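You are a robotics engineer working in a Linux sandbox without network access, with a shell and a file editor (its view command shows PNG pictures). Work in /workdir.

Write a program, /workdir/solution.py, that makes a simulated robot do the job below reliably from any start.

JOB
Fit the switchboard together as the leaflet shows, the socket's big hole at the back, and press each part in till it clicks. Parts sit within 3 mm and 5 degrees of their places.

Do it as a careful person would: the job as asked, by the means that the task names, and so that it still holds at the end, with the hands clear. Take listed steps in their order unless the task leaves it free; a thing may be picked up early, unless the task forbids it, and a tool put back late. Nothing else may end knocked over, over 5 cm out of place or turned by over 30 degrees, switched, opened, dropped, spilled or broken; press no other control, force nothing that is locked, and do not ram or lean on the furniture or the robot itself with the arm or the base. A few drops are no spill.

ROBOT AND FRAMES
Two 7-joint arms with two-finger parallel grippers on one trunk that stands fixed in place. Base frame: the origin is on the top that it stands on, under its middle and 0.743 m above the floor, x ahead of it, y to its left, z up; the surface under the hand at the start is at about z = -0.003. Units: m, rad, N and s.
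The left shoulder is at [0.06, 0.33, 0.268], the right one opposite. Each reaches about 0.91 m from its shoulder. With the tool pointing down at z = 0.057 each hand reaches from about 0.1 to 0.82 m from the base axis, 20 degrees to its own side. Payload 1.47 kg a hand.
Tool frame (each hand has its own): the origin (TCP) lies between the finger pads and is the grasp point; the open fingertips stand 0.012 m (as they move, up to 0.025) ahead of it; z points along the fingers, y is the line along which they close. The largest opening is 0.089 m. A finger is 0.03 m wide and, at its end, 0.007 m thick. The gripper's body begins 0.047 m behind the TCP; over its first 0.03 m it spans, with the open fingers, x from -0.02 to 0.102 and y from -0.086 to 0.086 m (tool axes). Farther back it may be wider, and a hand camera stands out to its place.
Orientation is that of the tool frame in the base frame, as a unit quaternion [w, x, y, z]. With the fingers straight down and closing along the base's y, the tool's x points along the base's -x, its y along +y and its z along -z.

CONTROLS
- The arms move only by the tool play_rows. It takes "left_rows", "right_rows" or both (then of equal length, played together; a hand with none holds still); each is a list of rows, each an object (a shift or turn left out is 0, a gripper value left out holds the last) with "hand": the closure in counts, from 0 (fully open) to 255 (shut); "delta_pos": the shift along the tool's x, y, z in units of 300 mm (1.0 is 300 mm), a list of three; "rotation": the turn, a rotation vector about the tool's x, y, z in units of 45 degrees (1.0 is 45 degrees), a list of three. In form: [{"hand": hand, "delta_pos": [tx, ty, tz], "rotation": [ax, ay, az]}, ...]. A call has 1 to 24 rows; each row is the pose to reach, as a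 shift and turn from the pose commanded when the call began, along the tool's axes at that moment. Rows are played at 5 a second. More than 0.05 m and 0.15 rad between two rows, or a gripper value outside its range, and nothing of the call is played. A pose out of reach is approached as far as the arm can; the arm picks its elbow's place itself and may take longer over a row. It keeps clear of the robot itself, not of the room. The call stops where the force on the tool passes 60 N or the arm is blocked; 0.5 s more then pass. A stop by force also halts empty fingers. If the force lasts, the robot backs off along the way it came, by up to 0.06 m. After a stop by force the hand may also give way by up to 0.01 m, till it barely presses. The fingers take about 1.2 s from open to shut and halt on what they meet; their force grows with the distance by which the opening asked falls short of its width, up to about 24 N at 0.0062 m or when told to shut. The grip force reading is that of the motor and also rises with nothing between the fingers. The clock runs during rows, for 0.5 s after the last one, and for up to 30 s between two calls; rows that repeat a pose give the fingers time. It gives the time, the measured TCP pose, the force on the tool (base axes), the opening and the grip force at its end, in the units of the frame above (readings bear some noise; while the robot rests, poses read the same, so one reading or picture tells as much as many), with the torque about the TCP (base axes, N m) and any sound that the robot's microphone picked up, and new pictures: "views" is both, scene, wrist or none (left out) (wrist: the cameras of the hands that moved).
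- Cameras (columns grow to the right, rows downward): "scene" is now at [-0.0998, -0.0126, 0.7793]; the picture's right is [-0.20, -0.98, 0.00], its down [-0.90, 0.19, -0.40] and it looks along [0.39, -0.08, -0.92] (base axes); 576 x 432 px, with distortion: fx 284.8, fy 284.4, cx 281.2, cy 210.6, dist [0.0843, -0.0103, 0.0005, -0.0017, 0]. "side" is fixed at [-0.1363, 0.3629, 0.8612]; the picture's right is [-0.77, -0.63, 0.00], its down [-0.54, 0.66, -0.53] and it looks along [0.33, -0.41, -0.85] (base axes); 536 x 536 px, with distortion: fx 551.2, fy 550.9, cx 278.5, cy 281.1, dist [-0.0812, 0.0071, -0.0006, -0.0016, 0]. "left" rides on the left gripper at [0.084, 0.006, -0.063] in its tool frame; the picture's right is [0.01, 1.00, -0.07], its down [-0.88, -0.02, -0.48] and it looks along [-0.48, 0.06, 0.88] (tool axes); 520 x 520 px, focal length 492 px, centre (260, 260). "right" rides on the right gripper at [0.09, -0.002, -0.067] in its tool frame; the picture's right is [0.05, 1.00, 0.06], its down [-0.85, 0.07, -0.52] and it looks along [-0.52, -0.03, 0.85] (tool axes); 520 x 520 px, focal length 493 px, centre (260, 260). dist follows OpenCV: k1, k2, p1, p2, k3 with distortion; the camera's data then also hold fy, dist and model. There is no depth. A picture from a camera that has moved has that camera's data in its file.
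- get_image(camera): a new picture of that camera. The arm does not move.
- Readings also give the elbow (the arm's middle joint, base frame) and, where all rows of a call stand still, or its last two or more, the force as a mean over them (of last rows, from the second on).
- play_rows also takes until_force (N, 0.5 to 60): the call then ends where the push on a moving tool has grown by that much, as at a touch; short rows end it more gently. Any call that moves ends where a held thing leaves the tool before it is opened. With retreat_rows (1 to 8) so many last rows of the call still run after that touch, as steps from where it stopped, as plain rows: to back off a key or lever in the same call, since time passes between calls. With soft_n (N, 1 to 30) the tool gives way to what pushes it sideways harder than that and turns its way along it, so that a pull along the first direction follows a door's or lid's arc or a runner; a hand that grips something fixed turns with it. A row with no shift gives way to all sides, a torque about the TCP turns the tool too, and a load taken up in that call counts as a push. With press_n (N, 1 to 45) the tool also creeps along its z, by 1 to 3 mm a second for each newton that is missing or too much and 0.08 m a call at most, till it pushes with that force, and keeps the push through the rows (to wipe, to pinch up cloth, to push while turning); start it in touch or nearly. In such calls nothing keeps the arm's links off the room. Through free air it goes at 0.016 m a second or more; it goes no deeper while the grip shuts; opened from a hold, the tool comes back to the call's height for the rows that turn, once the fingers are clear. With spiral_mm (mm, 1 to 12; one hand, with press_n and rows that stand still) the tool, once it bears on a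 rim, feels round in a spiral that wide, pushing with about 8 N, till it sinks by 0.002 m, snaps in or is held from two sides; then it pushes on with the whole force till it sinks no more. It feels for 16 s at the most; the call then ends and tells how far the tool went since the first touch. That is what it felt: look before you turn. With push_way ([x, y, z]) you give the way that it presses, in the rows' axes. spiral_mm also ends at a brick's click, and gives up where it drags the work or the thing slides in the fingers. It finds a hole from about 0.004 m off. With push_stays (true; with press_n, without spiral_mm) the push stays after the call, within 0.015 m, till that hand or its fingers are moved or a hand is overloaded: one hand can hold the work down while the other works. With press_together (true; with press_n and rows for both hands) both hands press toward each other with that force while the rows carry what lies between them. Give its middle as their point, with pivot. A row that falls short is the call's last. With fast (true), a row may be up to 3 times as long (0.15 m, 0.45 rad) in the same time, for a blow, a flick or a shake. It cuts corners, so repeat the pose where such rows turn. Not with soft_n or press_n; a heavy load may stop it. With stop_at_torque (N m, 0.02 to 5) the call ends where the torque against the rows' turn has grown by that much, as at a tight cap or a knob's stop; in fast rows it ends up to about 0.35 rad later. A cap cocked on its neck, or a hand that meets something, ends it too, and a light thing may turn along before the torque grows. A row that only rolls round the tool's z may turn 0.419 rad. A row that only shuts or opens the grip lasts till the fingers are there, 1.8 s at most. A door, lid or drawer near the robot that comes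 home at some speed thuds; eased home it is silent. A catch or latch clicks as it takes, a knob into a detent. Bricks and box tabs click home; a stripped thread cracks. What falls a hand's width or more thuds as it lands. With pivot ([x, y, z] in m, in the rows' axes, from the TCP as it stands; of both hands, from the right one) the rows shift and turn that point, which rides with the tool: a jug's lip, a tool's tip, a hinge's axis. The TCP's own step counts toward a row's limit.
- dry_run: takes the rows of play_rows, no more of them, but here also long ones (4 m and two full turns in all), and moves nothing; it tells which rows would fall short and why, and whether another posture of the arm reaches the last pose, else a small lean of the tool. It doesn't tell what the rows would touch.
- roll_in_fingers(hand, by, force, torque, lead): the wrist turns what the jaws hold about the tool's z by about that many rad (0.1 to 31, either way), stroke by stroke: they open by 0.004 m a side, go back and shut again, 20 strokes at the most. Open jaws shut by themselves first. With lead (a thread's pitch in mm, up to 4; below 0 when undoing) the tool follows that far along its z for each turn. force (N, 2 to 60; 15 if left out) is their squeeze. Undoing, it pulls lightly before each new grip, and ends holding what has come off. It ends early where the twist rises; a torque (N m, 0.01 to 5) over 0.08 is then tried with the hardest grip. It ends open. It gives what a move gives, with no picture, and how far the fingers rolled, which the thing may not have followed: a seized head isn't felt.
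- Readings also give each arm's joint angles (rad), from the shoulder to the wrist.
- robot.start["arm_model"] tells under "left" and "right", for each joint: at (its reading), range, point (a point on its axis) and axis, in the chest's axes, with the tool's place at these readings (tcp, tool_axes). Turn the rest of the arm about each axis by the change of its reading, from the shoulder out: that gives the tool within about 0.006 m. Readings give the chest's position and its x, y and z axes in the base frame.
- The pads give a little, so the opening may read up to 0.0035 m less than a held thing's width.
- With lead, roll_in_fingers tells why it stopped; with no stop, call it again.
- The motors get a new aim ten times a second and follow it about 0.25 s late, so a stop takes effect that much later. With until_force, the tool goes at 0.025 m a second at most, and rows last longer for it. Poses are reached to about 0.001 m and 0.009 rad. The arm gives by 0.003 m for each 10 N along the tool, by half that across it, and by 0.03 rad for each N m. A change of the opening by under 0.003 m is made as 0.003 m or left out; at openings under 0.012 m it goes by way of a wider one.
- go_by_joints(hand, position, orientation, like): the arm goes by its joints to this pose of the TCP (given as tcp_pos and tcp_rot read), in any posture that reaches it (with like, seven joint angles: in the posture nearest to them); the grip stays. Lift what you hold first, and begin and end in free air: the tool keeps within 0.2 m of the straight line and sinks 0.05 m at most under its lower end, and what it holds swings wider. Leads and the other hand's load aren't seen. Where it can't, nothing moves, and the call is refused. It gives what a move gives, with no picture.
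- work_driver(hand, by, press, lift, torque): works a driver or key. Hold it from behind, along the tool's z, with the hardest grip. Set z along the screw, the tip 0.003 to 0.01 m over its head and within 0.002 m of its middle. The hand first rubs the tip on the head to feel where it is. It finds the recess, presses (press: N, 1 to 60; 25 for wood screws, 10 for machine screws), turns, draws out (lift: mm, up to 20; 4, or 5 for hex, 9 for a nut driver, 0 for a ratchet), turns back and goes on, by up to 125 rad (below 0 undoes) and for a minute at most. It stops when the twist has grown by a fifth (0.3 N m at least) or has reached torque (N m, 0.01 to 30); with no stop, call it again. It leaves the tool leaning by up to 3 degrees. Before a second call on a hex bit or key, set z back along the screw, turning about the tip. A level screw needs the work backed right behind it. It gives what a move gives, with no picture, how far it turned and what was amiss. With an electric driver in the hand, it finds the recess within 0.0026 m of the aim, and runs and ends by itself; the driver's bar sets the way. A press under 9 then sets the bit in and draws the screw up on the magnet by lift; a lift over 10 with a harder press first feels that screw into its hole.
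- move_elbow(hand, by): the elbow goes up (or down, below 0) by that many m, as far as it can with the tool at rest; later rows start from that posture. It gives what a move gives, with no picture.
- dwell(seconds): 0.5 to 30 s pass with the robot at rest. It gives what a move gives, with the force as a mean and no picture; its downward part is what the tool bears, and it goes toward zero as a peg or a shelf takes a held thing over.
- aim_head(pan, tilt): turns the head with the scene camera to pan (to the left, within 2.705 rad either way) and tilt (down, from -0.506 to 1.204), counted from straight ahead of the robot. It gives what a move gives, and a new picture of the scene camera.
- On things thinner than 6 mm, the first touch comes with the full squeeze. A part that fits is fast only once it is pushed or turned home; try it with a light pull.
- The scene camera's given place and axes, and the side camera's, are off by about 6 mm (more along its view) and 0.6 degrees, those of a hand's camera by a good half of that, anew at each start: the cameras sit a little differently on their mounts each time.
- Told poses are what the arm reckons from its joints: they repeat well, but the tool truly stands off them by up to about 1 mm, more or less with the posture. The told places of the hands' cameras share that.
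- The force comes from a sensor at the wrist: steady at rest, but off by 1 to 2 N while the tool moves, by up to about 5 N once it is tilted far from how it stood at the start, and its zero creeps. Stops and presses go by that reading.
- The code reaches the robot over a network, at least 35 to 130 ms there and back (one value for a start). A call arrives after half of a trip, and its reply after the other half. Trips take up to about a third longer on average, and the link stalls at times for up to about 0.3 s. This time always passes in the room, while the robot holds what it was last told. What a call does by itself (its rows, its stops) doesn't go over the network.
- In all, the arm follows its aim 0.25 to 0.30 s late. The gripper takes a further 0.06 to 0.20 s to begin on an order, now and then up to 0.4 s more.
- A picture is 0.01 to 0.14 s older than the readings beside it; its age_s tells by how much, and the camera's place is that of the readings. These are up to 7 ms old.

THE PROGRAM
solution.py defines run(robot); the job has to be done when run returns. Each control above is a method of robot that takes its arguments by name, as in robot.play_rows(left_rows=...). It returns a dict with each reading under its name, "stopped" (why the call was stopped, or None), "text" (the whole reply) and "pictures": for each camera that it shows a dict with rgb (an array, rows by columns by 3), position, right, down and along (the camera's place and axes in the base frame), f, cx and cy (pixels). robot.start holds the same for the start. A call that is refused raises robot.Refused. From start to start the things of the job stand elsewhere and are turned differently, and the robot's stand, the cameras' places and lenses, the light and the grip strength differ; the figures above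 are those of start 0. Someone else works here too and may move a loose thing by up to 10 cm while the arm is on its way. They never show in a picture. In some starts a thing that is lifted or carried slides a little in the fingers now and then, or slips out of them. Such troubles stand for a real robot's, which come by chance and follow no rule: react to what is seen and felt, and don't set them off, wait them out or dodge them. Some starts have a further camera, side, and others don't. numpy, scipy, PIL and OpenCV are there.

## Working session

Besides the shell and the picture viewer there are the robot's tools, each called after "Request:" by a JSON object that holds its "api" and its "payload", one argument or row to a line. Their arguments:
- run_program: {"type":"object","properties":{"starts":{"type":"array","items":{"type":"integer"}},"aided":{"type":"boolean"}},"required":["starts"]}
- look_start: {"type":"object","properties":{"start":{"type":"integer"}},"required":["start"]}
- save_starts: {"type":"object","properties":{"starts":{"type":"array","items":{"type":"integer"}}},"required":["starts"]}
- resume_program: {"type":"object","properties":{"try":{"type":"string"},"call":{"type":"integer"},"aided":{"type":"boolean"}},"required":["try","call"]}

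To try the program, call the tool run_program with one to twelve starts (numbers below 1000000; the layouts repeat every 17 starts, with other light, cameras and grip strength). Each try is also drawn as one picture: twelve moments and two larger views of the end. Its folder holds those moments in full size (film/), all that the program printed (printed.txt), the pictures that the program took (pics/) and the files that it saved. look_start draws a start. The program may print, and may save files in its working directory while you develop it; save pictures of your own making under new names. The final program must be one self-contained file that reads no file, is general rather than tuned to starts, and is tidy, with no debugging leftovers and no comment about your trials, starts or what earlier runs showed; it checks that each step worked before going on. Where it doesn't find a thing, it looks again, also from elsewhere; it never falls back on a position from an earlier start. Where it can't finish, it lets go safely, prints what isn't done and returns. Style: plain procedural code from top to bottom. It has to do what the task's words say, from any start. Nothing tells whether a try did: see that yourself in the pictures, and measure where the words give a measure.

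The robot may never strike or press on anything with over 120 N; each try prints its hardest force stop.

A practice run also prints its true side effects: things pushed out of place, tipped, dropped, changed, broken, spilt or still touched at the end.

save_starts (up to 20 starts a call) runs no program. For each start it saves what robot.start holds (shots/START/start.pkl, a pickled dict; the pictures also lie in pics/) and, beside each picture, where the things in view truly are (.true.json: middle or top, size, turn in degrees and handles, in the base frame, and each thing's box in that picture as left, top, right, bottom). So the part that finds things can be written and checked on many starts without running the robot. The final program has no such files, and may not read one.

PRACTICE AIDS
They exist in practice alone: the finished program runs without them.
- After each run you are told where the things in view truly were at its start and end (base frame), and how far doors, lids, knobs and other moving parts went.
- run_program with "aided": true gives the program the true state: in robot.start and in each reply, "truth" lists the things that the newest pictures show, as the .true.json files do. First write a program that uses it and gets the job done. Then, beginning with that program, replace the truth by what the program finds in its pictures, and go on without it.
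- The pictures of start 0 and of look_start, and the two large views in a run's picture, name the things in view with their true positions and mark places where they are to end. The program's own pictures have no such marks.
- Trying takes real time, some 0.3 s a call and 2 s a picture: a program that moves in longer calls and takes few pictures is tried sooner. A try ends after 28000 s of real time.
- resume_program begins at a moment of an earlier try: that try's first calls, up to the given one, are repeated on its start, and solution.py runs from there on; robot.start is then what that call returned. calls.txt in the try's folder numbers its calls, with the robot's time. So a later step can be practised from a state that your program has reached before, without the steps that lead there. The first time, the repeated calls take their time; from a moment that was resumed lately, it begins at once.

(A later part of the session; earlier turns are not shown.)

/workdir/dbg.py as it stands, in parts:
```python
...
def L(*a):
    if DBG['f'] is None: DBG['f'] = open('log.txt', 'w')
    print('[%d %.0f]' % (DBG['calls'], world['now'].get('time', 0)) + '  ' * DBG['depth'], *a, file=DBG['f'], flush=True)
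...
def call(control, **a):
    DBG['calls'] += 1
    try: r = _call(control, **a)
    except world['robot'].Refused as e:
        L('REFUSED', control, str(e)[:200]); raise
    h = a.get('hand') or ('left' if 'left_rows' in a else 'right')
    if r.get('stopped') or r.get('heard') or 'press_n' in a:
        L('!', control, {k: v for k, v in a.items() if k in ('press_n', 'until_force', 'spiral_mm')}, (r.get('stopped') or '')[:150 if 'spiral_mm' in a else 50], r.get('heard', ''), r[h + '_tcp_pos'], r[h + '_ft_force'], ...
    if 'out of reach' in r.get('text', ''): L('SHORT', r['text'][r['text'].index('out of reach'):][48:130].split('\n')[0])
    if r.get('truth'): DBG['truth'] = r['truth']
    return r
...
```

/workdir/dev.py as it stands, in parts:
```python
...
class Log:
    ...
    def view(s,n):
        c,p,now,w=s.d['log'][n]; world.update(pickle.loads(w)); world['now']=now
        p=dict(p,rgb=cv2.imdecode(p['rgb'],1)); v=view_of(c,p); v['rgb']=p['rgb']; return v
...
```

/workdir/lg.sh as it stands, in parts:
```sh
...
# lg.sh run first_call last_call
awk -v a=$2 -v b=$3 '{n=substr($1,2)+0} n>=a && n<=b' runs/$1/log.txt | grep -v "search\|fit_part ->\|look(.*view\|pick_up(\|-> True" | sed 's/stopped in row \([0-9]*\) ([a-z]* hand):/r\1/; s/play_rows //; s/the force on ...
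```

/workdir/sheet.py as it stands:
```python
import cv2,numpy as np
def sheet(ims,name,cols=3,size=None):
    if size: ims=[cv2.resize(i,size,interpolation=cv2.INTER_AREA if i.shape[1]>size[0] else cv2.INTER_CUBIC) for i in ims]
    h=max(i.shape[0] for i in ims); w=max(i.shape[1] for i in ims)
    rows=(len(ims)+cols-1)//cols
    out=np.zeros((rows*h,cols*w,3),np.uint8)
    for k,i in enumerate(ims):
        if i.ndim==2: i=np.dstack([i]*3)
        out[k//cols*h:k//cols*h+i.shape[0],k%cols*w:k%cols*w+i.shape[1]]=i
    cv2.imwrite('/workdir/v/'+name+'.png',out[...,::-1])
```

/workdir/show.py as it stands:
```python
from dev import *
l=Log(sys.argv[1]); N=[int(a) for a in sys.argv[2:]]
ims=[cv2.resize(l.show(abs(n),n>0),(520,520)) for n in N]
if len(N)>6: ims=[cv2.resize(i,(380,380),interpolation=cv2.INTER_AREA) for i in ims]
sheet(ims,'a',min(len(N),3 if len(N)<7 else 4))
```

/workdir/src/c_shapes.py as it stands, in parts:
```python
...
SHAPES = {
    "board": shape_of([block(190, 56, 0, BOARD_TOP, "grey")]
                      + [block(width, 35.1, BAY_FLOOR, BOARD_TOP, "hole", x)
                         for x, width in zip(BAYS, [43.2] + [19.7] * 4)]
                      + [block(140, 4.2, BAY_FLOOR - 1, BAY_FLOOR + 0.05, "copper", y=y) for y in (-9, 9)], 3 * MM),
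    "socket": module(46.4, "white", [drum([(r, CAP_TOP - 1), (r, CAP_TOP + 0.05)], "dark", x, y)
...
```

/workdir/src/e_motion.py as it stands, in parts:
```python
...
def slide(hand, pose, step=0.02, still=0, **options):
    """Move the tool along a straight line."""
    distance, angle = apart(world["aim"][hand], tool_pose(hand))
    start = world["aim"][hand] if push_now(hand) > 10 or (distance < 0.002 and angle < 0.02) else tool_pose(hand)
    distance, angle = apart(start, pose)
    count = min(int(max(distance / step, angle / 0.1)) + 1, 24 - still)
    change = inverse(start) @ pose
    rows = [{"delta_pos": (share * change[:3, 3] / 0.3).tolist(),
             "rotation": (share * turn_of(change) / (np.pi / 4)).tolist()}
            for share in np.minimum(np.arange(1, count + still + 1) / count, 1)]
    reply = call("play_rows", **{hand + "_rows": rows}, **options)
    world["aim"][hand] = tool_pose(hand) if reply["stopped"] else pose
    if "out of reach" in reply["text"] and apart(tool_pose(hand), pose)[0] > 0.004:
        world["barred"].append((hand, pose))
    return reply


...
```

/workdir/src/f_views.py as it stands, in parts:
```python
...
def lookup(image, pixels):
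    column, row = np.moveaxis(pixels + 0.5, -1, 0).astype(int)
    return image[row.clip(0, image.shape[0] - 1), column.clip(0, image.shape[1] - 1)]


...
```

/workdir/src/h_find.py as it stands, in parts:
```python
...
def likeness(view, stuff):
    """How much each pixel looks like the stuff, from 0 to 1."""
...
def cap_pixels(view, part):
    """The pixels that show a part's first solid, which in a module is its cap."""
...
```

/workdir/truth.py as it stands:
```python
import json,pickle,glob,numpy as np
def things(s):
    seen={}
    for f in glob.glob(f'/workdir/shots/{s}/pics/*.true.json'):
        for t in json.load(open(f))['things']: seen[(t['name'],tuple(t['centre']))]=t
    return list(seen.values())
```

```bash
cd /workdir && awk '/fit_part\(cover/{f=1} f' runs/036_start105/log.txt | grep -v "search\|look(.*view\|-> True" | sed 's/stopped in row \([0-9]*\) ([a-z]* hand):/r\1/; s/play_rows //; s/the force on the to*/F/; s/  */ /g; s/until_force/uf/' | cut -c1-170 | sed -n '18,100p'; grep -h "spiral_mm" runs/03[1-6]*/log.txt | sed 's/  */ /g' | cut -c1-200 | head -30
```

```text
[301 580] lower(right, [0.2801 0.0551 0.0186]) -> -0.0002
[303 583] insert(right, [0.1312 0.1505 0.0278])
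[304 584] ! go_by_joints {} stopped (right hand): the held thing left the tool [0.1505, 0.1423, 0.0964] [-2.6, 0.5, 0.1] 0.0439 
[305 585] carry_over(right, [1], True) -> None
[305 585] insert -> False
[307 588] find_board()
[311 593] track v48 board 6 m0.83 mm [ 0. -0. 0.] deg [ 0. 0. -0.] 
[311 593] find_board -> view48
[311 593] look_in_seat(view48, cover)
[311 593] look_in_seat -> None
[314 600] adopt cov:[0.232 0.142]/0.87/0
[314 600] next_move(cover, [0.1311 0.1505 0.0279]) -> move(right n1 w56 lean 0/0 to [0.131 0.15 ])
[314 600] pick_up(cover, move(right n1 w56 lean 0/0 to [0.131 0.15 ]))
[318 605] track v50 cover 1 m0.86 mm [-0.1 0. -0.2] deg [ 0. 0. -0.] 
[320 610] lower(right, [0.232 0.1417 0.0186]) -> 0.0002
[322 613] insert(right, [0.1311 0.1505 0.0279])
[325 616] track v51 cover 1 m0.88 mm [ 0.2 -0.3 0.3] deg [-0.1 -0.1 -0.2] 
[325 616] track v51 board 6 m0.74 mm [-0. 0.3 0.1] deg [ 0. 0. -0.1] 
[327 622] ! {'uf': 5} r13 F [0.1315, 0.1508, 0.0603] [-0.2, -0.2, -0.8] 0.0565 
[327 622] lower(right, [0.1313 0.1507 0.0517]) -> 0.0086
[328 633] ! {'press_n': 9, 'spiral_mm': 3} [0.1231, 0.1494, 0.0501] [3.0, -1.3, 5.8] 0.0565 
[328 633] feel_in(right, [0.1313 0.1507 0.0517], cover) -> -0.0016
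[330 637] press_home(cover, 5)
[334 640] track v52 board 6 m0.83 mm [-7.7 -0.9 0.1] deg [ 0. 0. -1.3] 
[334 640] follow_board(view52) -> False
[334 640] height_in_seat(view52, cover) -> None
[334 640] press_home -> False
[334 640] find_board()
[338 646] track v53 board 6 m0.79 mm [ 0. -0. -0.] deg [0. 0. 0.] 
[338 646] find_board -> view53
[338 646] look_in_seat(view53, cover)
[338 646] look_in_seat -> None
[338 646] press_home(cover, 5)
[342 654] track v54 board 6 m0.82 mm [0. 0.6 0.1] deg [ 0. 0. -0.1] 
[342 654] track v54 cover 1 m0.90 mm [-0.5 -0.1 -0.2] deg [-0.6 -0.7 0. ] 
[342 654] height_in_seat(view54, cover) -> 0
[345 662] ! {'uf': 5} r8 F [0.1234, 0.1502, 0.0602] [-0.3, -0.6, 0.5] 0.0457 
[345 662] lower(right, [0.1234 0.1501 0.057 ], 5, 0.0020) -> 0.0032
[346 665] bear 16 [0.3 0.2 0.1] F [-2. -1. 13.] gap 46.4 
[347 668] bear 26 [ 0.3 -0.7 -0.1] F [-0. -0. 26.] gap 44.3 
[348 670] bear 35 [0.6 0.1 0.9] F [ 3. -1. 38.] gap 40.7 
[349 672] bear 43 [ 0.3 -0.7 -1.9] F [-1. -1. 36.] gap 51.5 
[350 675] bear 50 [ 0.7 -0.6 -4.4] F [-2. -2. 45.] gap 59.0 
[351 676] bear 52 [ 0.7 -0.8 -4.1] F [-1. -3. 52.] gap 58.0 
[352 682] ! {} r23 the held thing lef [0.1244, 0.151, 0.0595] [-0.6, -1.6, 2.9] 0.0493 
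[352 682] bear 0 [-0.9 1. -0.5] F [ 2. -1. 3.] gap 49.3 the held thing left the tool; the commanded pose is now
[356 686] track v55 board 6 m0.80 mm [ 0.2 -0.3 0. ] deg [0. 0. 0.] 
[356 686] track v55 cover 1 m0.91 mm [-0.4 1.2 -0. ] deg [-0.4 0.1 -0.2] 
[356 686] height_in_seat(view55, cover) -> 0
[359 694] ! {'uf': 5} r8 F [0.1238, 0.1496, 0.0603] [0.0, -0.5, 0.8] 0.0461 
[359 694] lower(right, [0.1236 0.1499 0.0571], 5, 0.0020) -> 0.0032
[360 696] bear 16 [ 0.5 -0.1 0. ] F [-0. -0. 14.] gap 46.8 
[361 698] bear 26 [ 0.5 -1. 0.3] F [ 1. -2. 27.] gap 43.6 
[362 700] bear 35 [ 0.6 -0.6 0.1] F [ 1. -3. 33.] gap 44.3 
[363 703] bear 43 [ 0.7 -0.8 -0.7] F [ 2. -4. 43.] gap 47.2 
[364 705] bear 50 [ 0.7 -0.8 -2.4] F [ 1. -5. 47.] gap 53.6 
[365 707] bear 52 [ 0.6 -0.4 -1.3] F [ 3. -6. 55.] gap 50.0 
[366 712] ! {} r20 the held thing lef [0.1227, 0.1498, 0.0608] [-2.3, -1.3, 1.5] 0.0432 
[366 712] bear 0 [ 0.1 -0.9 0.7] F [ 1. -2. 2.] gap 43.2 the held thing left the tool; the commanded pose is now
[370 716] track v56 board 6 m0.82 mm [ 0.2 0.3 -0.1] deg [0. 0. 0.1] 
[370 716] track v56 cover 1 m0.92 mm [-0.1 -0. -0.1] deg [-0.1 -0.1 -0. ] 
[370 716] height_in_seat(view56, cover) -> 0
[373 724] ! {'uf': 5} r8 F [0.1251, 0.15, 0.0601] [0.0, -0.6, 0.5] 0.0461 
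[373 724] lower(right, [0.1238 0.1502 0.057 ], 5, 0.0020) -> 0.0031
[374 727] bear 16 [ 0.2 1.2 -0.4] F [-1. 2. 14.] gap 47.5 
[375 730] bear 26 [ 0.7 1.7 -0.3] F [-0. 5. 25.] gap 46.1 
[376 732] bear 35 [ 0.7 0.3 -0.8] F [ 1. 5. 34.] gap 49.0 
[377 734] bear 43 [ 0.8 -0.3 -1.1] F [ 1. 5. 42.] gap 50.0 
[378 735] bear 50 [ 0.8 -0.6 -1.3] F [ 3. 3. 51.] gap 50.8 
[379 736] bear 52 [ 0.8 -0.8 -1.4] F [ 4. 2. 53.] gap 50.8 
[380 741] ! {} r15 the held thing lef [0.123, 0.1504, 0.0616] [0.1, -4.2, 7.5] 0.0374 
[380 741] bear 0 [-0.2 -0.8 1.6] F [4. 0. 8.] gap 37.4 the held thing left the tool; the commanded pose is now
[384 747] track v57 board 6 m0.77 mm [-0.3 -0.1 0.1] deg [ 0. 0. -0.1] 
[384 747] track v57 cover 1 m0.91 mm [-0. -1.2 -0.1] deg [ 0.4 -0.1 -0. ] 
[384 747] height_in_seat(view57, cover) -> 0
[384 747] fit_part(knob)
[388 755] adopt kno:[ 0.05 -0.228]/0.60/0
[388 755] next_move(knob, [0.122 0.0913 0.038 ]) -> move(left n1 w18 lean -28/-28 to [0.122 0.091])
[388 755] pick_up(knob, move(left n1 w18 lean -28/-28 to [0.122 0.091]))
[397 775] track v59 knob 1 m0.66 mm [-4.4 2.7 -0.1] deg [ 0. 0. -0.3] 
[399 780] lower(left, [ 0.0523 -0.2215 0.0266]) -> 0.0005
[401 783] insert(left, [0.122 0.0913 0.038 ])
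[404 789] track v60 knob 1 m0.87 mm [-0. -0.3 -1. ] deg [ 0.2 -1.5 -0. ] 
[297 590] ! play_rows {'press_n': 9, 'spiral_mm': 3} stopped in row 2 (left hand): it sank and bears again, or is held from two sides; the commanded pose is now the measured one [0.2473, -0.2654, 0.05
[383 755] ! play_rows {'press_n': 9, 'spiral_mm': 3} [0.2329, -0.192, 0.0548] [3.1, 1.7, 6.8] 0.058 
[306 578] ! play_rows {'press_n': 9, 'spiral_mm': 3} stopped in row 2 (right hand): it sank and bears again, or is held from two sides; the commanded pose is now the measured one snap [0.1603, -0.0733
[272 529] ! play_rows {'press_n': 9, 'spiral_mm': 3} stopped in row 2 (right hand): it sank and bears again, or is held from two sides; the commanded pose is now the measured one snap [0.2929, -0.068,
[327 636] ! play_rows {'press_n': 9, 'spiral_mm': 3} stopped in row 2 (right hand): it sank and bears again, or is held from two sides; the commanded pose is now the measured one snap [0.1896, 0.0948,
[351 691] ! play_rows {'press_n': 9, 'spiral_mm': 3} [0.1876, 0.0381, 0.0582] [-4.2, 0.4, 5.5] 0.0168 
[303 589] ! play_rows {'press_n': 9, 'spiral_mm': 3} stopped in row 2 (right hand): it sank and bears again, or is held from two sides; the commanded pose is now the measured one [0.3531, -0.1954, 0.0
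[682 1468] ! play_rows {'press_n': 9, 'spiral_mm': 3} stopped in row 2 (left hand): it sank and bears again, or is held from two sides; the commanded pose is now the measured one [0.2124, 0.0328, 0.05
[557 1068] ! play_rows {'press_n': 9, 'spiral_mm': 3} stopped in row 2 (right hand): it sank and bears again, or is held from two sides; the commanded pose is now the measured one snap [0.14, -0.0653,
[320 623] ! play_rows {'press_n': 9, 'spiral_mm': 3} stopped in row 2 (right hand): it sank and bears again, or is held from two sides; the commanded pose is now the measured one snap [0.3983, -0.3355
[394 842] ! play_rows {'press_n': 9, 'spiral_mm': 3} stopped in row 2 (right hand): it sank and bears again, or is held from two sides; the commanded pose is now the measured one snap [0.2327, -0.1897
[301 582] ! play_rows {'press_n': 9, 'spiral_mm': 3} stopped in row 2 (right hand): it sank and bears again, or is held from two sides; the commanded pose is now the measured one [0.1606, -0.0733, 0.0
[289 564] ! play_rows {'press_n': 9, 'spiral_mm': 3} [0.2917, -0.0728, 0.0507] [3.3, -1.1, 8.0] 0.054 
[281 572] ! play_rows {'press_n': 9, 'spiral_mm': 3} [0.1816, -0.0983, 0.0582] [2.2, -0.1, 10.7] 0.0588 
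[301 616] ! play_rows {'press_n': 9, 'spiral_mm': 3} [0.3049, -0.2087, 0.0597] [-0.6, -0.7, 7.9] 0.0451 
[331 680] ! play_rows {'press_n': 9, 'spiral_mm': 3} stopped in row 2 (left hand): it sank and bears again, or is held from two sides; the commanded pose is now the measured one snap [0.2474, -0.2669,
[355 738] ! play_rows {'press_n': 9, 'spiral_mm': 3} [0.2333, -0.2116, 0.0638] [-3.9, 2.2, 10.7] 0.0176 
[323 613] ! play_rows {'press_n': 9, 'spiral_mm': 3} stopped in row 2 (right hand): it sank and bears again, or is held from two sides; the commanded pose is now the measured one [0.1286, 0.1474, 0.05
[363 706] ! play_rows {'press_n': 9, 'spiral_mm': 3} [0.1316, 0.0897, 0.0698] [-2.3, 2.4, 8.7] 0.0179 
[291 573] ! play_rows {'press_n': 9, 'spiral_mm': 3} stopped in row 2 (right hand): it sank and bears again, or is held from two sides; the commanded pose is now the measured one snap [0.355, -0.1954,
[318 638] ! play_rows {'press_n': 9, 'spiral_mm': 3} stopped in row 2 (right hand): it sank and bears again, or is held from two sides; the commanded pose is now the measured one snap [0.288, -0.0988,
[572 1111] ! play_rows {'press_n': 9, 'spiral_mm': 3} stopped in row 2 (right hand): it sank and bears again, or is held from two sides; the commanded pose is now the measured one snap [0.1399, -0.066
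[353 700] ! play_rows {'press_n': 9, 'spiral_mm': 3} [0.2563, -0.1144, 0.0579] [4.4, 2.8, 6.4] 0.0173 
[317 644] ! play_rows {'press_n': 9, 'spiral_mm': 3} stopped in row 2 (right hand): it sank and bears again, or is held from two sides; the commanded pose is now the measured one [0.2348, -0.1923, 0.0
[294 599] ! play_rows {'press_n': 9, 'spiral_mm': 3} stopped in row 2 (right hand): it sank and bears again, or is held from two sides; the commanded pose is now the measured one [0.1851, 0.0341, 0.06
[275 517] ! play_rows {'press_n': 9, 'spiral_mm': 3} stopped in row 2 (right hand): it sank and bears again, or is held from two sides; the commanded pose is now the measured one [0.1835, -0.0921, 0.0
[359 647] ! play_rows {'press_n': 9, 'spiral_mm': 3} stopped in row 2 (left hand): it sank and bears again, or is held from two sides; the commanded pose is now the measured one [0.1283, 0.0942, 0.070
[279 544] ! play_rows {'press_n': 9, 'spiral_mm': 3} stopped in row 2 (right hand): it sank and bears again, or is held from two sides; the commanded pose is now the measured one [0.1907, -0.0176, 0.0
[307 656] ! play_rows {'press_n': 9, 'spiral_mm': 3} [0.3381, 0.5367, 0.0551] [-1.9, -0.7, 6.9] 0.052 
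[363 766] ! play_rows {'press_n': 9, 'spiral_mm': 3} [0.3413, 0.5379, 0.0545] [0.7, 0.7, 7.8] 0.052 
```

```bash
cd /workdir && for f in $(grep -l "spiral_mm': 3}  " runs/0[23]*/log.txt); do echo "$f $(tail -1 ${f%log.txt}printed.txt | cut -c1-40)"; grep -A30 "spiral_mm': 3}  " $f | grep "feel_in\|snap\|height_in\|fit_part(" | sed 's/  */ /g; s/(.*\], / /; s/! play.*snap.*/SNAP/; s/^\[[0-9 ]*\]//' | head -5 | tr '\n' ';'; echo; done | cut -c1-200; grep -h "spiral_mm': 3}  *snap" runs/0[23]*/log.txt | wc -l; grep -n "328\b" runs/036_start105/calls.txt | head -3 | cut -c1-600
```

```text
runs/022_start6/log.txt Not fitted: knob
 feel_in knob) -> 0.0042; height_in_seat(view89, knob) -> None; feel_in knob) -> 0.0049; feel_in knob) -> -0.0012; height_in_seat(view110, knob) -> None;
runs/022_start9/log.txt The switchboard is fitted together.
 feel_in knob) -> 0.0060; feel_in knob) -> 0.0077; feel_in knob) -> 0.0062; feel_in knob) -> 0.0077; feel_in knob) -> 0.0062;
runs/024_start45/log.txt The switchboard is fitted together.
 feel_in cover) -> 0.0023; height_in_seat(view47, cover) -> None; height_in_seat(view49, cover) -> 0.0052;
runs/027_start49/log.txt The switchboard is fitted together.
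 feel_in cover) -> -0.0020; height_in_seat(view53, cover) -> 0.0007; SNAP; height_in_seat(view57, cover) -> None;
runs/029_start43/log.txt The switchboard is fitted together.
 feel_in cover) -> 0.0009; height_in_seat(view54, cover) -> 0.0010; SNAP; height_in_seat(view55, cover) -> -0.0002; fit_part(knob);
runs/031_start62/log.txt The switchboard is fitted together.
 feel_in cover) -> 0.0011; height_in_seat(view60, cover) -> 0.0012; SNAP; height_in_seat(view61, cover) -> 0; fit_part(knob);
runs/031_start67/log.txt The switchboard is fitted together.
 feel_in knob) -> -0.0000; height_in_seat(view52, knob) -> 0; SNAP; height_in_seat(view53, knob) -> 0;
runs/032_start83/log.txt The switchboard is fitted together.
 feel_in cover) -> 0.0010; height_in_seat(view49, cover) -> 0.0013; SNAP; height_in_seat(view50, cover) -> 0; fit_part(knob);
runs/033_start85/log.txt The switchboard is fitted together.
 feel_in cover) -> 0.0048; height_in_seat(view47, cover) -> None; height_in_seat(view49, cover) -> 0.0060;
runs/033_start86/log.txt The switchboard is fitted together.
 feel_in cover) -> 0.0089; height_in_seat(view53, cover) -> 0; fit_part(knob); feel_in knob) -> 0.0016;
runs/033_start87/log.txt The switchboard is fitted together.
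 feel_in knob) -> 0.0004; height_in_seat(view55, knob) -> 0; SNAP; height_in_seat(view56, knob) -> 0;
runs/033_start88/log.txt The switchboard is fitted together.
 feel_in knob) -> 0.0009; height_in_seat(view55, knob) -> 0.0014; SNAP; height_in_seat(view56, knob) -> 0;
runs/033_start95/log.txt The switchboard is fitted together.
 feel_in knob) -> 0.0019; height_in_seat(view54, knob) -> 0; SNAP; height_in_seat(view55, knob) -> 0;
runs/034_start98/log.txt The switchboard is fitted together.
 feel_in cover) -> 0.0030; height_in_seat(view50, cover) -> None; height_in_seat(view52, cover) -> None; feel_in cover) -> 0.0027; height_in_seat(view64, cover) -> None;
runs/034_start99/log.txt The switchboard is fitted together.
 feel_in cover) -> 0.0007; height_in_seat(view44, cover) -> 0.0010; SNAP; height_in_seat(view45, cover) -> 0; fit_part(knob);
runs/036_start105/log.txt Not fitted: cover (in place, but no clic
 feel_in cover) -> -0.0016; height_in_seat(view52, cover) -> None; height_in_seat(view54, cover) -> 0;
runs/036_start116/log.txt The switchboard is fitted together.
 feel_in knob) -> 0.0039; feel_in knob) -> 0.0007;
0
328:328 633.4 s play_rows
```

```bash
cd /workdir && export OMP_NUM_THREADS=1 && grep "track v4[0-9] cover" runs/036_start105/log.txt | cut -c1-80; ls runs/036_start105/film; python show.py 036_start105 -47 -50 -54 -48 -49 -53; cat runs/036_start105/printed.txt | tail -20
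```

```text
[280 544]     track v44 cover 1 m0.84 mm [ 2.2  0.4 -0.3] deg [0. 0. 0.] 
[299 574]     track v47 cover 1 m0.85 mm [ 0.6  0.1 -0.2] deg [ 0.   0.  -0.1] 
00_0s.png
01_28s.png
02_70s.png
03_107s.png
04_150s.png
05_209s.png
06_262s.png
07_366s.png
08_453s.png
09_633s.png
10_741s.png
11_836s.png
Not fitted: cover (in place, but no click was heard)
```

View /workdir/v/a.png

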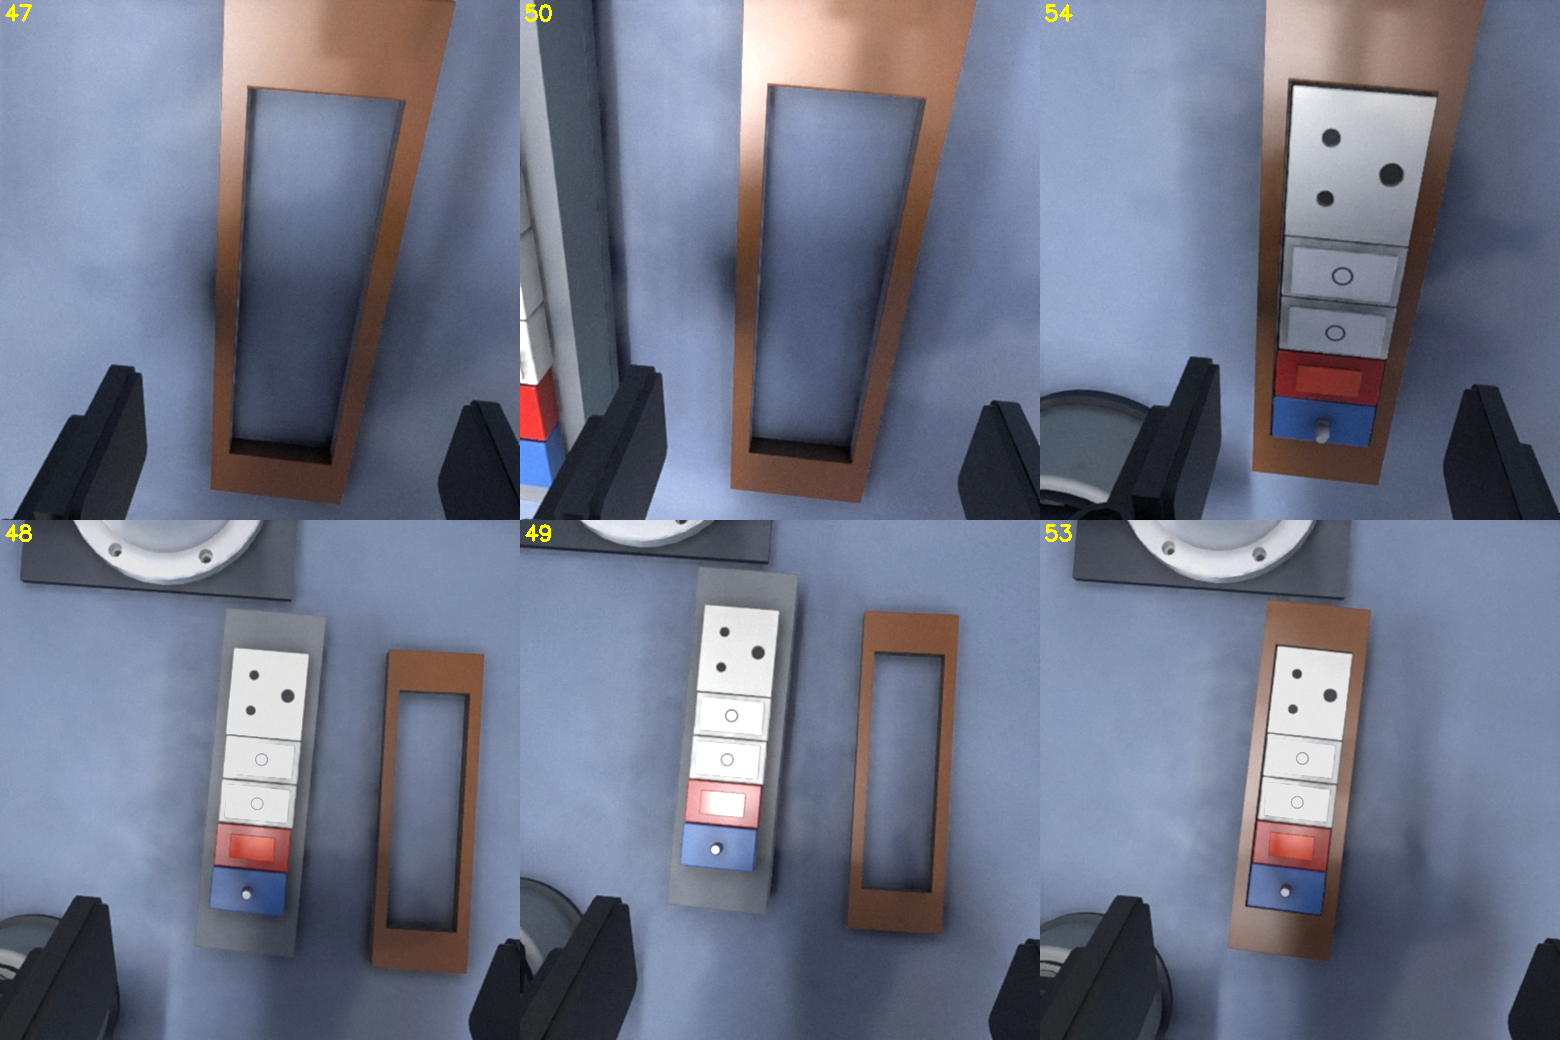

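```bash
cd /workdir && export OMP_NUM_THREADS=1 && cat > t66.py <<'EOF'
import pickle,glob,numpy as np
d=pickle.load(open('runs/036_start111/log.pkl','rb'))
for n in (74,75,76,77,78):
    c,p,now,w=d['log'][n]; print(n,c,now[c+'_ft_force'],now[c+'_torque'],now[c+'_tcp_pos'])
out={}
for f in sorted(glob.glob('runs/036_start*/log.pkl')):
    d=pickle.load(open(f,'rb')); L=d['log']
    for a,b in zip(L,L[1:]):
        if a[0]==b[0]!='scene':
            wa,wb=pickle.loads(a[3]),pickle.loads(b[3]); h=a[0]
            if wb['held'][h] and not wa['held'][h]: out.setdefault(wb['held'][h]['part']['kind'],[]).append(round(b[2][h+'_ft_force'][2]-a[2][h+'_ft_force'][2],1))
for k,v in out.items(): print(k,np.percentile(v,[0,10,50,90,100]))
EOF
python t66.py; cat src/b_kin.py | head -30; grep -n "def cap_pixels" -A8 src/*.py; grep -n "def alike" -A10 src/*.py; grep -n "def resting" -A8 src/*.py; grep -n "def likeness" -A22 src/*.py; cat ed.py
```

```text
74 right [1.5, 1.2, -0.2] [-0.17, 0.19, -0.13] [0.3702, -0.2411, 0.2082]
75 right [0.9, 0.8, -0.4] [-0.13, 0.13, 0.02] [0.389, -0.2785, 0.1044]
76 right [0.9, 0.9, -6.3] [-0.33, 0.03, 0.0] [0.2752, -0.1358, 0.0741]
77 right [0.5, 0.9, -6.4] [-0.32, -0.03, 0.01] [0.2785, -0.139, 0.0731]
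78 right [0.5, 0.7, -6.4] [-0.32, -0.03, 0.02] [0.3809, -0.1031, 0.0721]
socket [-0.8 -0.6 -0.4 -0.2  0.7]
switch [-1.2  -0.85 -0.2   0.7   2.4 ]
pilot light [-5.9  -0.78 -0.15  0.2   0.3 ]
dimmer [-1.1  -0.88 -0.3   0.07  1.  ]
cover [-0.8  -0.8  -0.4  -0.19 -0.1 ]
knob [-0.5 -0.3 -0.1  0.3  0.3]
# ---------------------------------------------------------------- the arms' kinematics
# All is reckoned for the right arm; the left one is its mirror image at the same joint readings.

SHOULDER = np.array([0.06, -0.33, 0.2678])
JOINT_LOW = np.array([-3.054, -2.024, -3.054, -0.052, -3.054, -1.658, -3.054])
JOINT_HIGH = np.array([3.054, 2.059, 3.054, 3.159, 3.054, 3.106, 3.054])
LINKS = np.array([SHOULDER, [0, 0, 0], [0, 0, 0.293], [0.0525, 0, 0],
                  [-0.0775, 0, 0.3425], [0, 0, 0], [-0.076, 0, 0.097]])
TOOL = frame(0.1498 * Z, np.pi * Z)
MIRROR = {"right": np.eye(4), "left": np.diag([1.0, -1, 1, 1])}


def joint_turns(joint, angles):
    """Joints 0, 2, 4 and 6 turn about z, the others about y."""
    a, b = (2, 0) if joint % 2 else (0, 1)
    out = np.tile(np.eye(4), (len(angles), 1, 1))
    out[:, a, a] = out[:, b, b] = np.cos(angles)
    out[:, b, a] = np.sin(angles)
    out[:, a, b] = -out[:, b, a]
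    return out


def link_frames(postures):
    """The frames of the right arm's seven links; the last one is the tool frame."""
    frames, pose = [], np.eye(4)
    for joint, angles in enumerate(np.atleast_2d(postures).T):
        pose = pose @ frame(LINKS[joint]) @ joint_turns(joint, angles)
        frames.append(pose)
    frames[-1] = pose @ TOOL
    return frames
src/h_find.py:117:def cap_pixels(view, part):
src/h_find.py-118-    """The pixels that show a part's first solid, which in a module is its cap."""
src/h_find.py-119-    pairs = face_points(part["kind"])[SHAPES[part["kind"]]["solids"][0]["stuff"]]
src/h_find.py-120-    points, eye = carry(part["pose"], pairs[:, 0] * size_of(part)), camera_pose(view)[:3, 3]
src/h_find.py-121-    pixels, seen = sight(view, points)
src/h_find.py-122-    facing = (unit(eye - points) @ part["pose"][:3, :3] * pairs[:, 1]).sum(1) > 0.3
src/h_find.py-123-    return pixels[seen & facing & ~covered([part], points, eye)]
src/h_find.py-124-
src/h_find.py-125-
src/h_find.py:3:def alike(kind, pose):
src/h_find.py-4-    """The poses in which a part looks and fits the same."""
src/h_find.py-5-    count = {"socket": 1 + is_toppled_socket({"kind": kind, "pose": pose}), "board": 1, "knob": 12}.get(kind, 2)
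src/h_find.py-6-    return [pose @ frame(turn=2 * np.pi * k / count * Z) for k in range(count)]
src/h_find.py-7-
src/h_find.py-8-
src/h_find.py-9-def resting(kind, spot, yaw, tilt):
src/h_find.py-10-    pose = frame([spot[0], spot[1], world["table"]], yaw * Z) @ frame(turn=tilt)
src/h_find.py-11-    return shifted(pose, -(SHAPES[kind]["corners"] @ pose[2, :3]).min() * world["scale"] * Z)
src/h_find.py-12-
src/h_find.py-13-
src/h_find.py:9:def resting(kind, spot, yaw, tilt):
src/h_find.py-10-    pose = frame([spot[0], spot[1], world["table"]], yaw * Z) @ frame(turn=tilt)
src/h_find.py-11-    return shifted(pose, -(SHAPES[kind]["corners"] @ pose[2, :3]).min() * world["scale"] * Z)
src/h_find.py-12-
src/h_find.py-13-
src/h_find.py-14-def ramp(values, low, high):
src/h_find.py-15-    return ((values - low) / (high - low)).clip(0, 1)
src/h_find.py-16-
src/h_find.py-17-
src/h_find.py:18:def likeness(view, stuff):
src/h_find.py-19-    """How much each pixel looks like the stuff, from 0 to 1."""
src/h_find.py-20-    light, warm = view["tint"][..., 0], view["tint"][..., 1]
src/h_find.py-21-    neutral = ramp(warm, 0.6, 0.4)
src/h_find.py-22-    if stuff == "table":
src/h_find.py-23-        return view["bare"] * ramp(warm, 0.14, 0.04)
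src/h_find.py-24-    if stuff == "dark":
src/h_find.py-25-        return neutral * ramp(warm, -0.25, -0.05) * np.maximum(ramp(light, -0.1, -0.5), 0.35 * ramp(warm, 0.05, 0.15))
src/h_find.py-26-    if stuff == "white":
src/h_find.py-27-        return neutral * ramp(warm, 0.02, 0.12) * ramp(light, -1.0, 0.25)
src/h_find.py-28-    if stuff == "grey":
src/h_find.py-29-        return neutral * ramp(warm, 0.02, 0.1) * ramp(light, 0.45, 0.2) * ramp(light, -1.0, -0.2)
src/h_find.py-30-    if stuff == "hole":
src/h_find.py-31-        return np.maximum(ramp(warm, 0.2, 0.5), ramp(light, 0.1, -0.5))
src/h_find.py-32-    return ramp(warm, 0, -0.18) if stuff == "blue" else ramp(warm, 0.28, 0.55)
src/h_find.py-33-
src/h_find.py-34-
src/h_find.py-35-@functools.cache
src/h_find.py-36-def face_points(kind, inset=0.0025):
src/h_find.py-37-    """For each stuff of a shape, points on its faces that keep clear of the edges, with their normals."""
src/h_find.py-38-    shape, found = SHAPES[kind], {}
src/h_find.py-39-    for solid in shape["solids"]:
src/h_find.py-40-        stuff = "table" if (kind, solid["stuff"]) == ("cover", "hole") else solid["stuff"]
import re,glob
def _file(key):
    F=[f for f in sorted(glob.glob('/workdir/src/*.py')) if key in open(f).read()]; assert len(F)==1,(key,F); return F[0]
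def sub(a,b):
    f=_file(a); s=open(f).read(); assert s.count(a)==1,(a,s.count(a)); open(f,'w').write(s.replace(a,b))
def put(name,text):
    "replace the top-level function"
    f=_file('\ndef '+name+'('); s=open(f).read(); a=s.index('\ndef '+name+'(')+1; b=s.index('\n\n\n',a)+3
    open(f,'w').write(s[:a]+(text.strip('\n')+'\n\n\n' if text.strip() else '')+s[b:])
```

```bash
cd /workdir && export OMP_NUM_THREADS=1 && cp -r src src_bak6 && cat > t67.py <<'EOF'
from dev import *
import re
out={}
for f in sorted(glob.glob('runs/03[2-6]_start*/log.pkl')):
    run=f.split('/')[1]; lg=Log(run)
    for m in re.finditer(r'height_in_seat\(view(\d+), (.*?)\) -> ([\d.-]+)',open(f[:-3]+'txt').read()):
        n=int(m[1]); T=[t for t in lg.d['tracks'] if t[0]==n and t[1][0]['kind']==m[2]]
        v=lg.view(n); seen=T[-1][1][0]; px=cap_pixels(v,seen)
        out.setdefault(m[2],[]).append((round(float(lookup(likeness(v,SHAPES[m[2]]['solids'][0]['stuff']),px).mean()),2) if len(px) else -1,run[:3]+run[9:],n))
for k,r in out.items(): print(k,len(r),np.percentile([x[0] for x in r],[5,25,50]),sorted(r)[:6])
EOF
time python t67.py
```

```text
socket 96 [0.01  0.525 0.81 ] [(0.0, '03284', 15), (0.0, '03284', 16), (0.0, '034101', 16), (0.0, '034101', 17), (0.01, '036135', 17), (0.01, '036135', 18)]
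switch 197 [0.018 0.73  0.83 ] [(0.0, '03275', 110), (0.0, '03279', 48), (0.0, '03395', 31), (0.0, '036135', 23), (0.01, '03275', 111), (0.01, '03279', 40)]
pilot light 95 [0.63 0.99 1.  ] [(0.0, '036111', 39), (0.6, '036110', 61), (0.63, '03276', 77), (0.63, '03284', 40), (0.63, '03385', 35), (0.63, '03387', 39)]
dimmer 94 [0.78 1.   1.  ] [(0.72, '03280', 39), (0.78, '03275', 124), (0.78, '03278', 46), (0.78, '03280', 40), (0.78, '03386', 47), (0.78, '03387', 47)]
cover 88 [0.467 0.665 0.9  ] [(0.43, '034101', 43), (0.45, '03497', 45), (0.45, '03498', 78), (0.46, '034106', 50), (0.46, '03498', 79), (0.48, '034105', 56)]
knob 90 [0.0845 0.7425 0.83  ] [(0.03, '034105', 61), (0.04, '036105', 62), (0.05, '034105', 60), (0.06, '036105', 61), (0.08, '036135', 48), (0.09, '036135', 49)]
real	0m48.626s
user	0m43.292s
sys	0m8.125s
```

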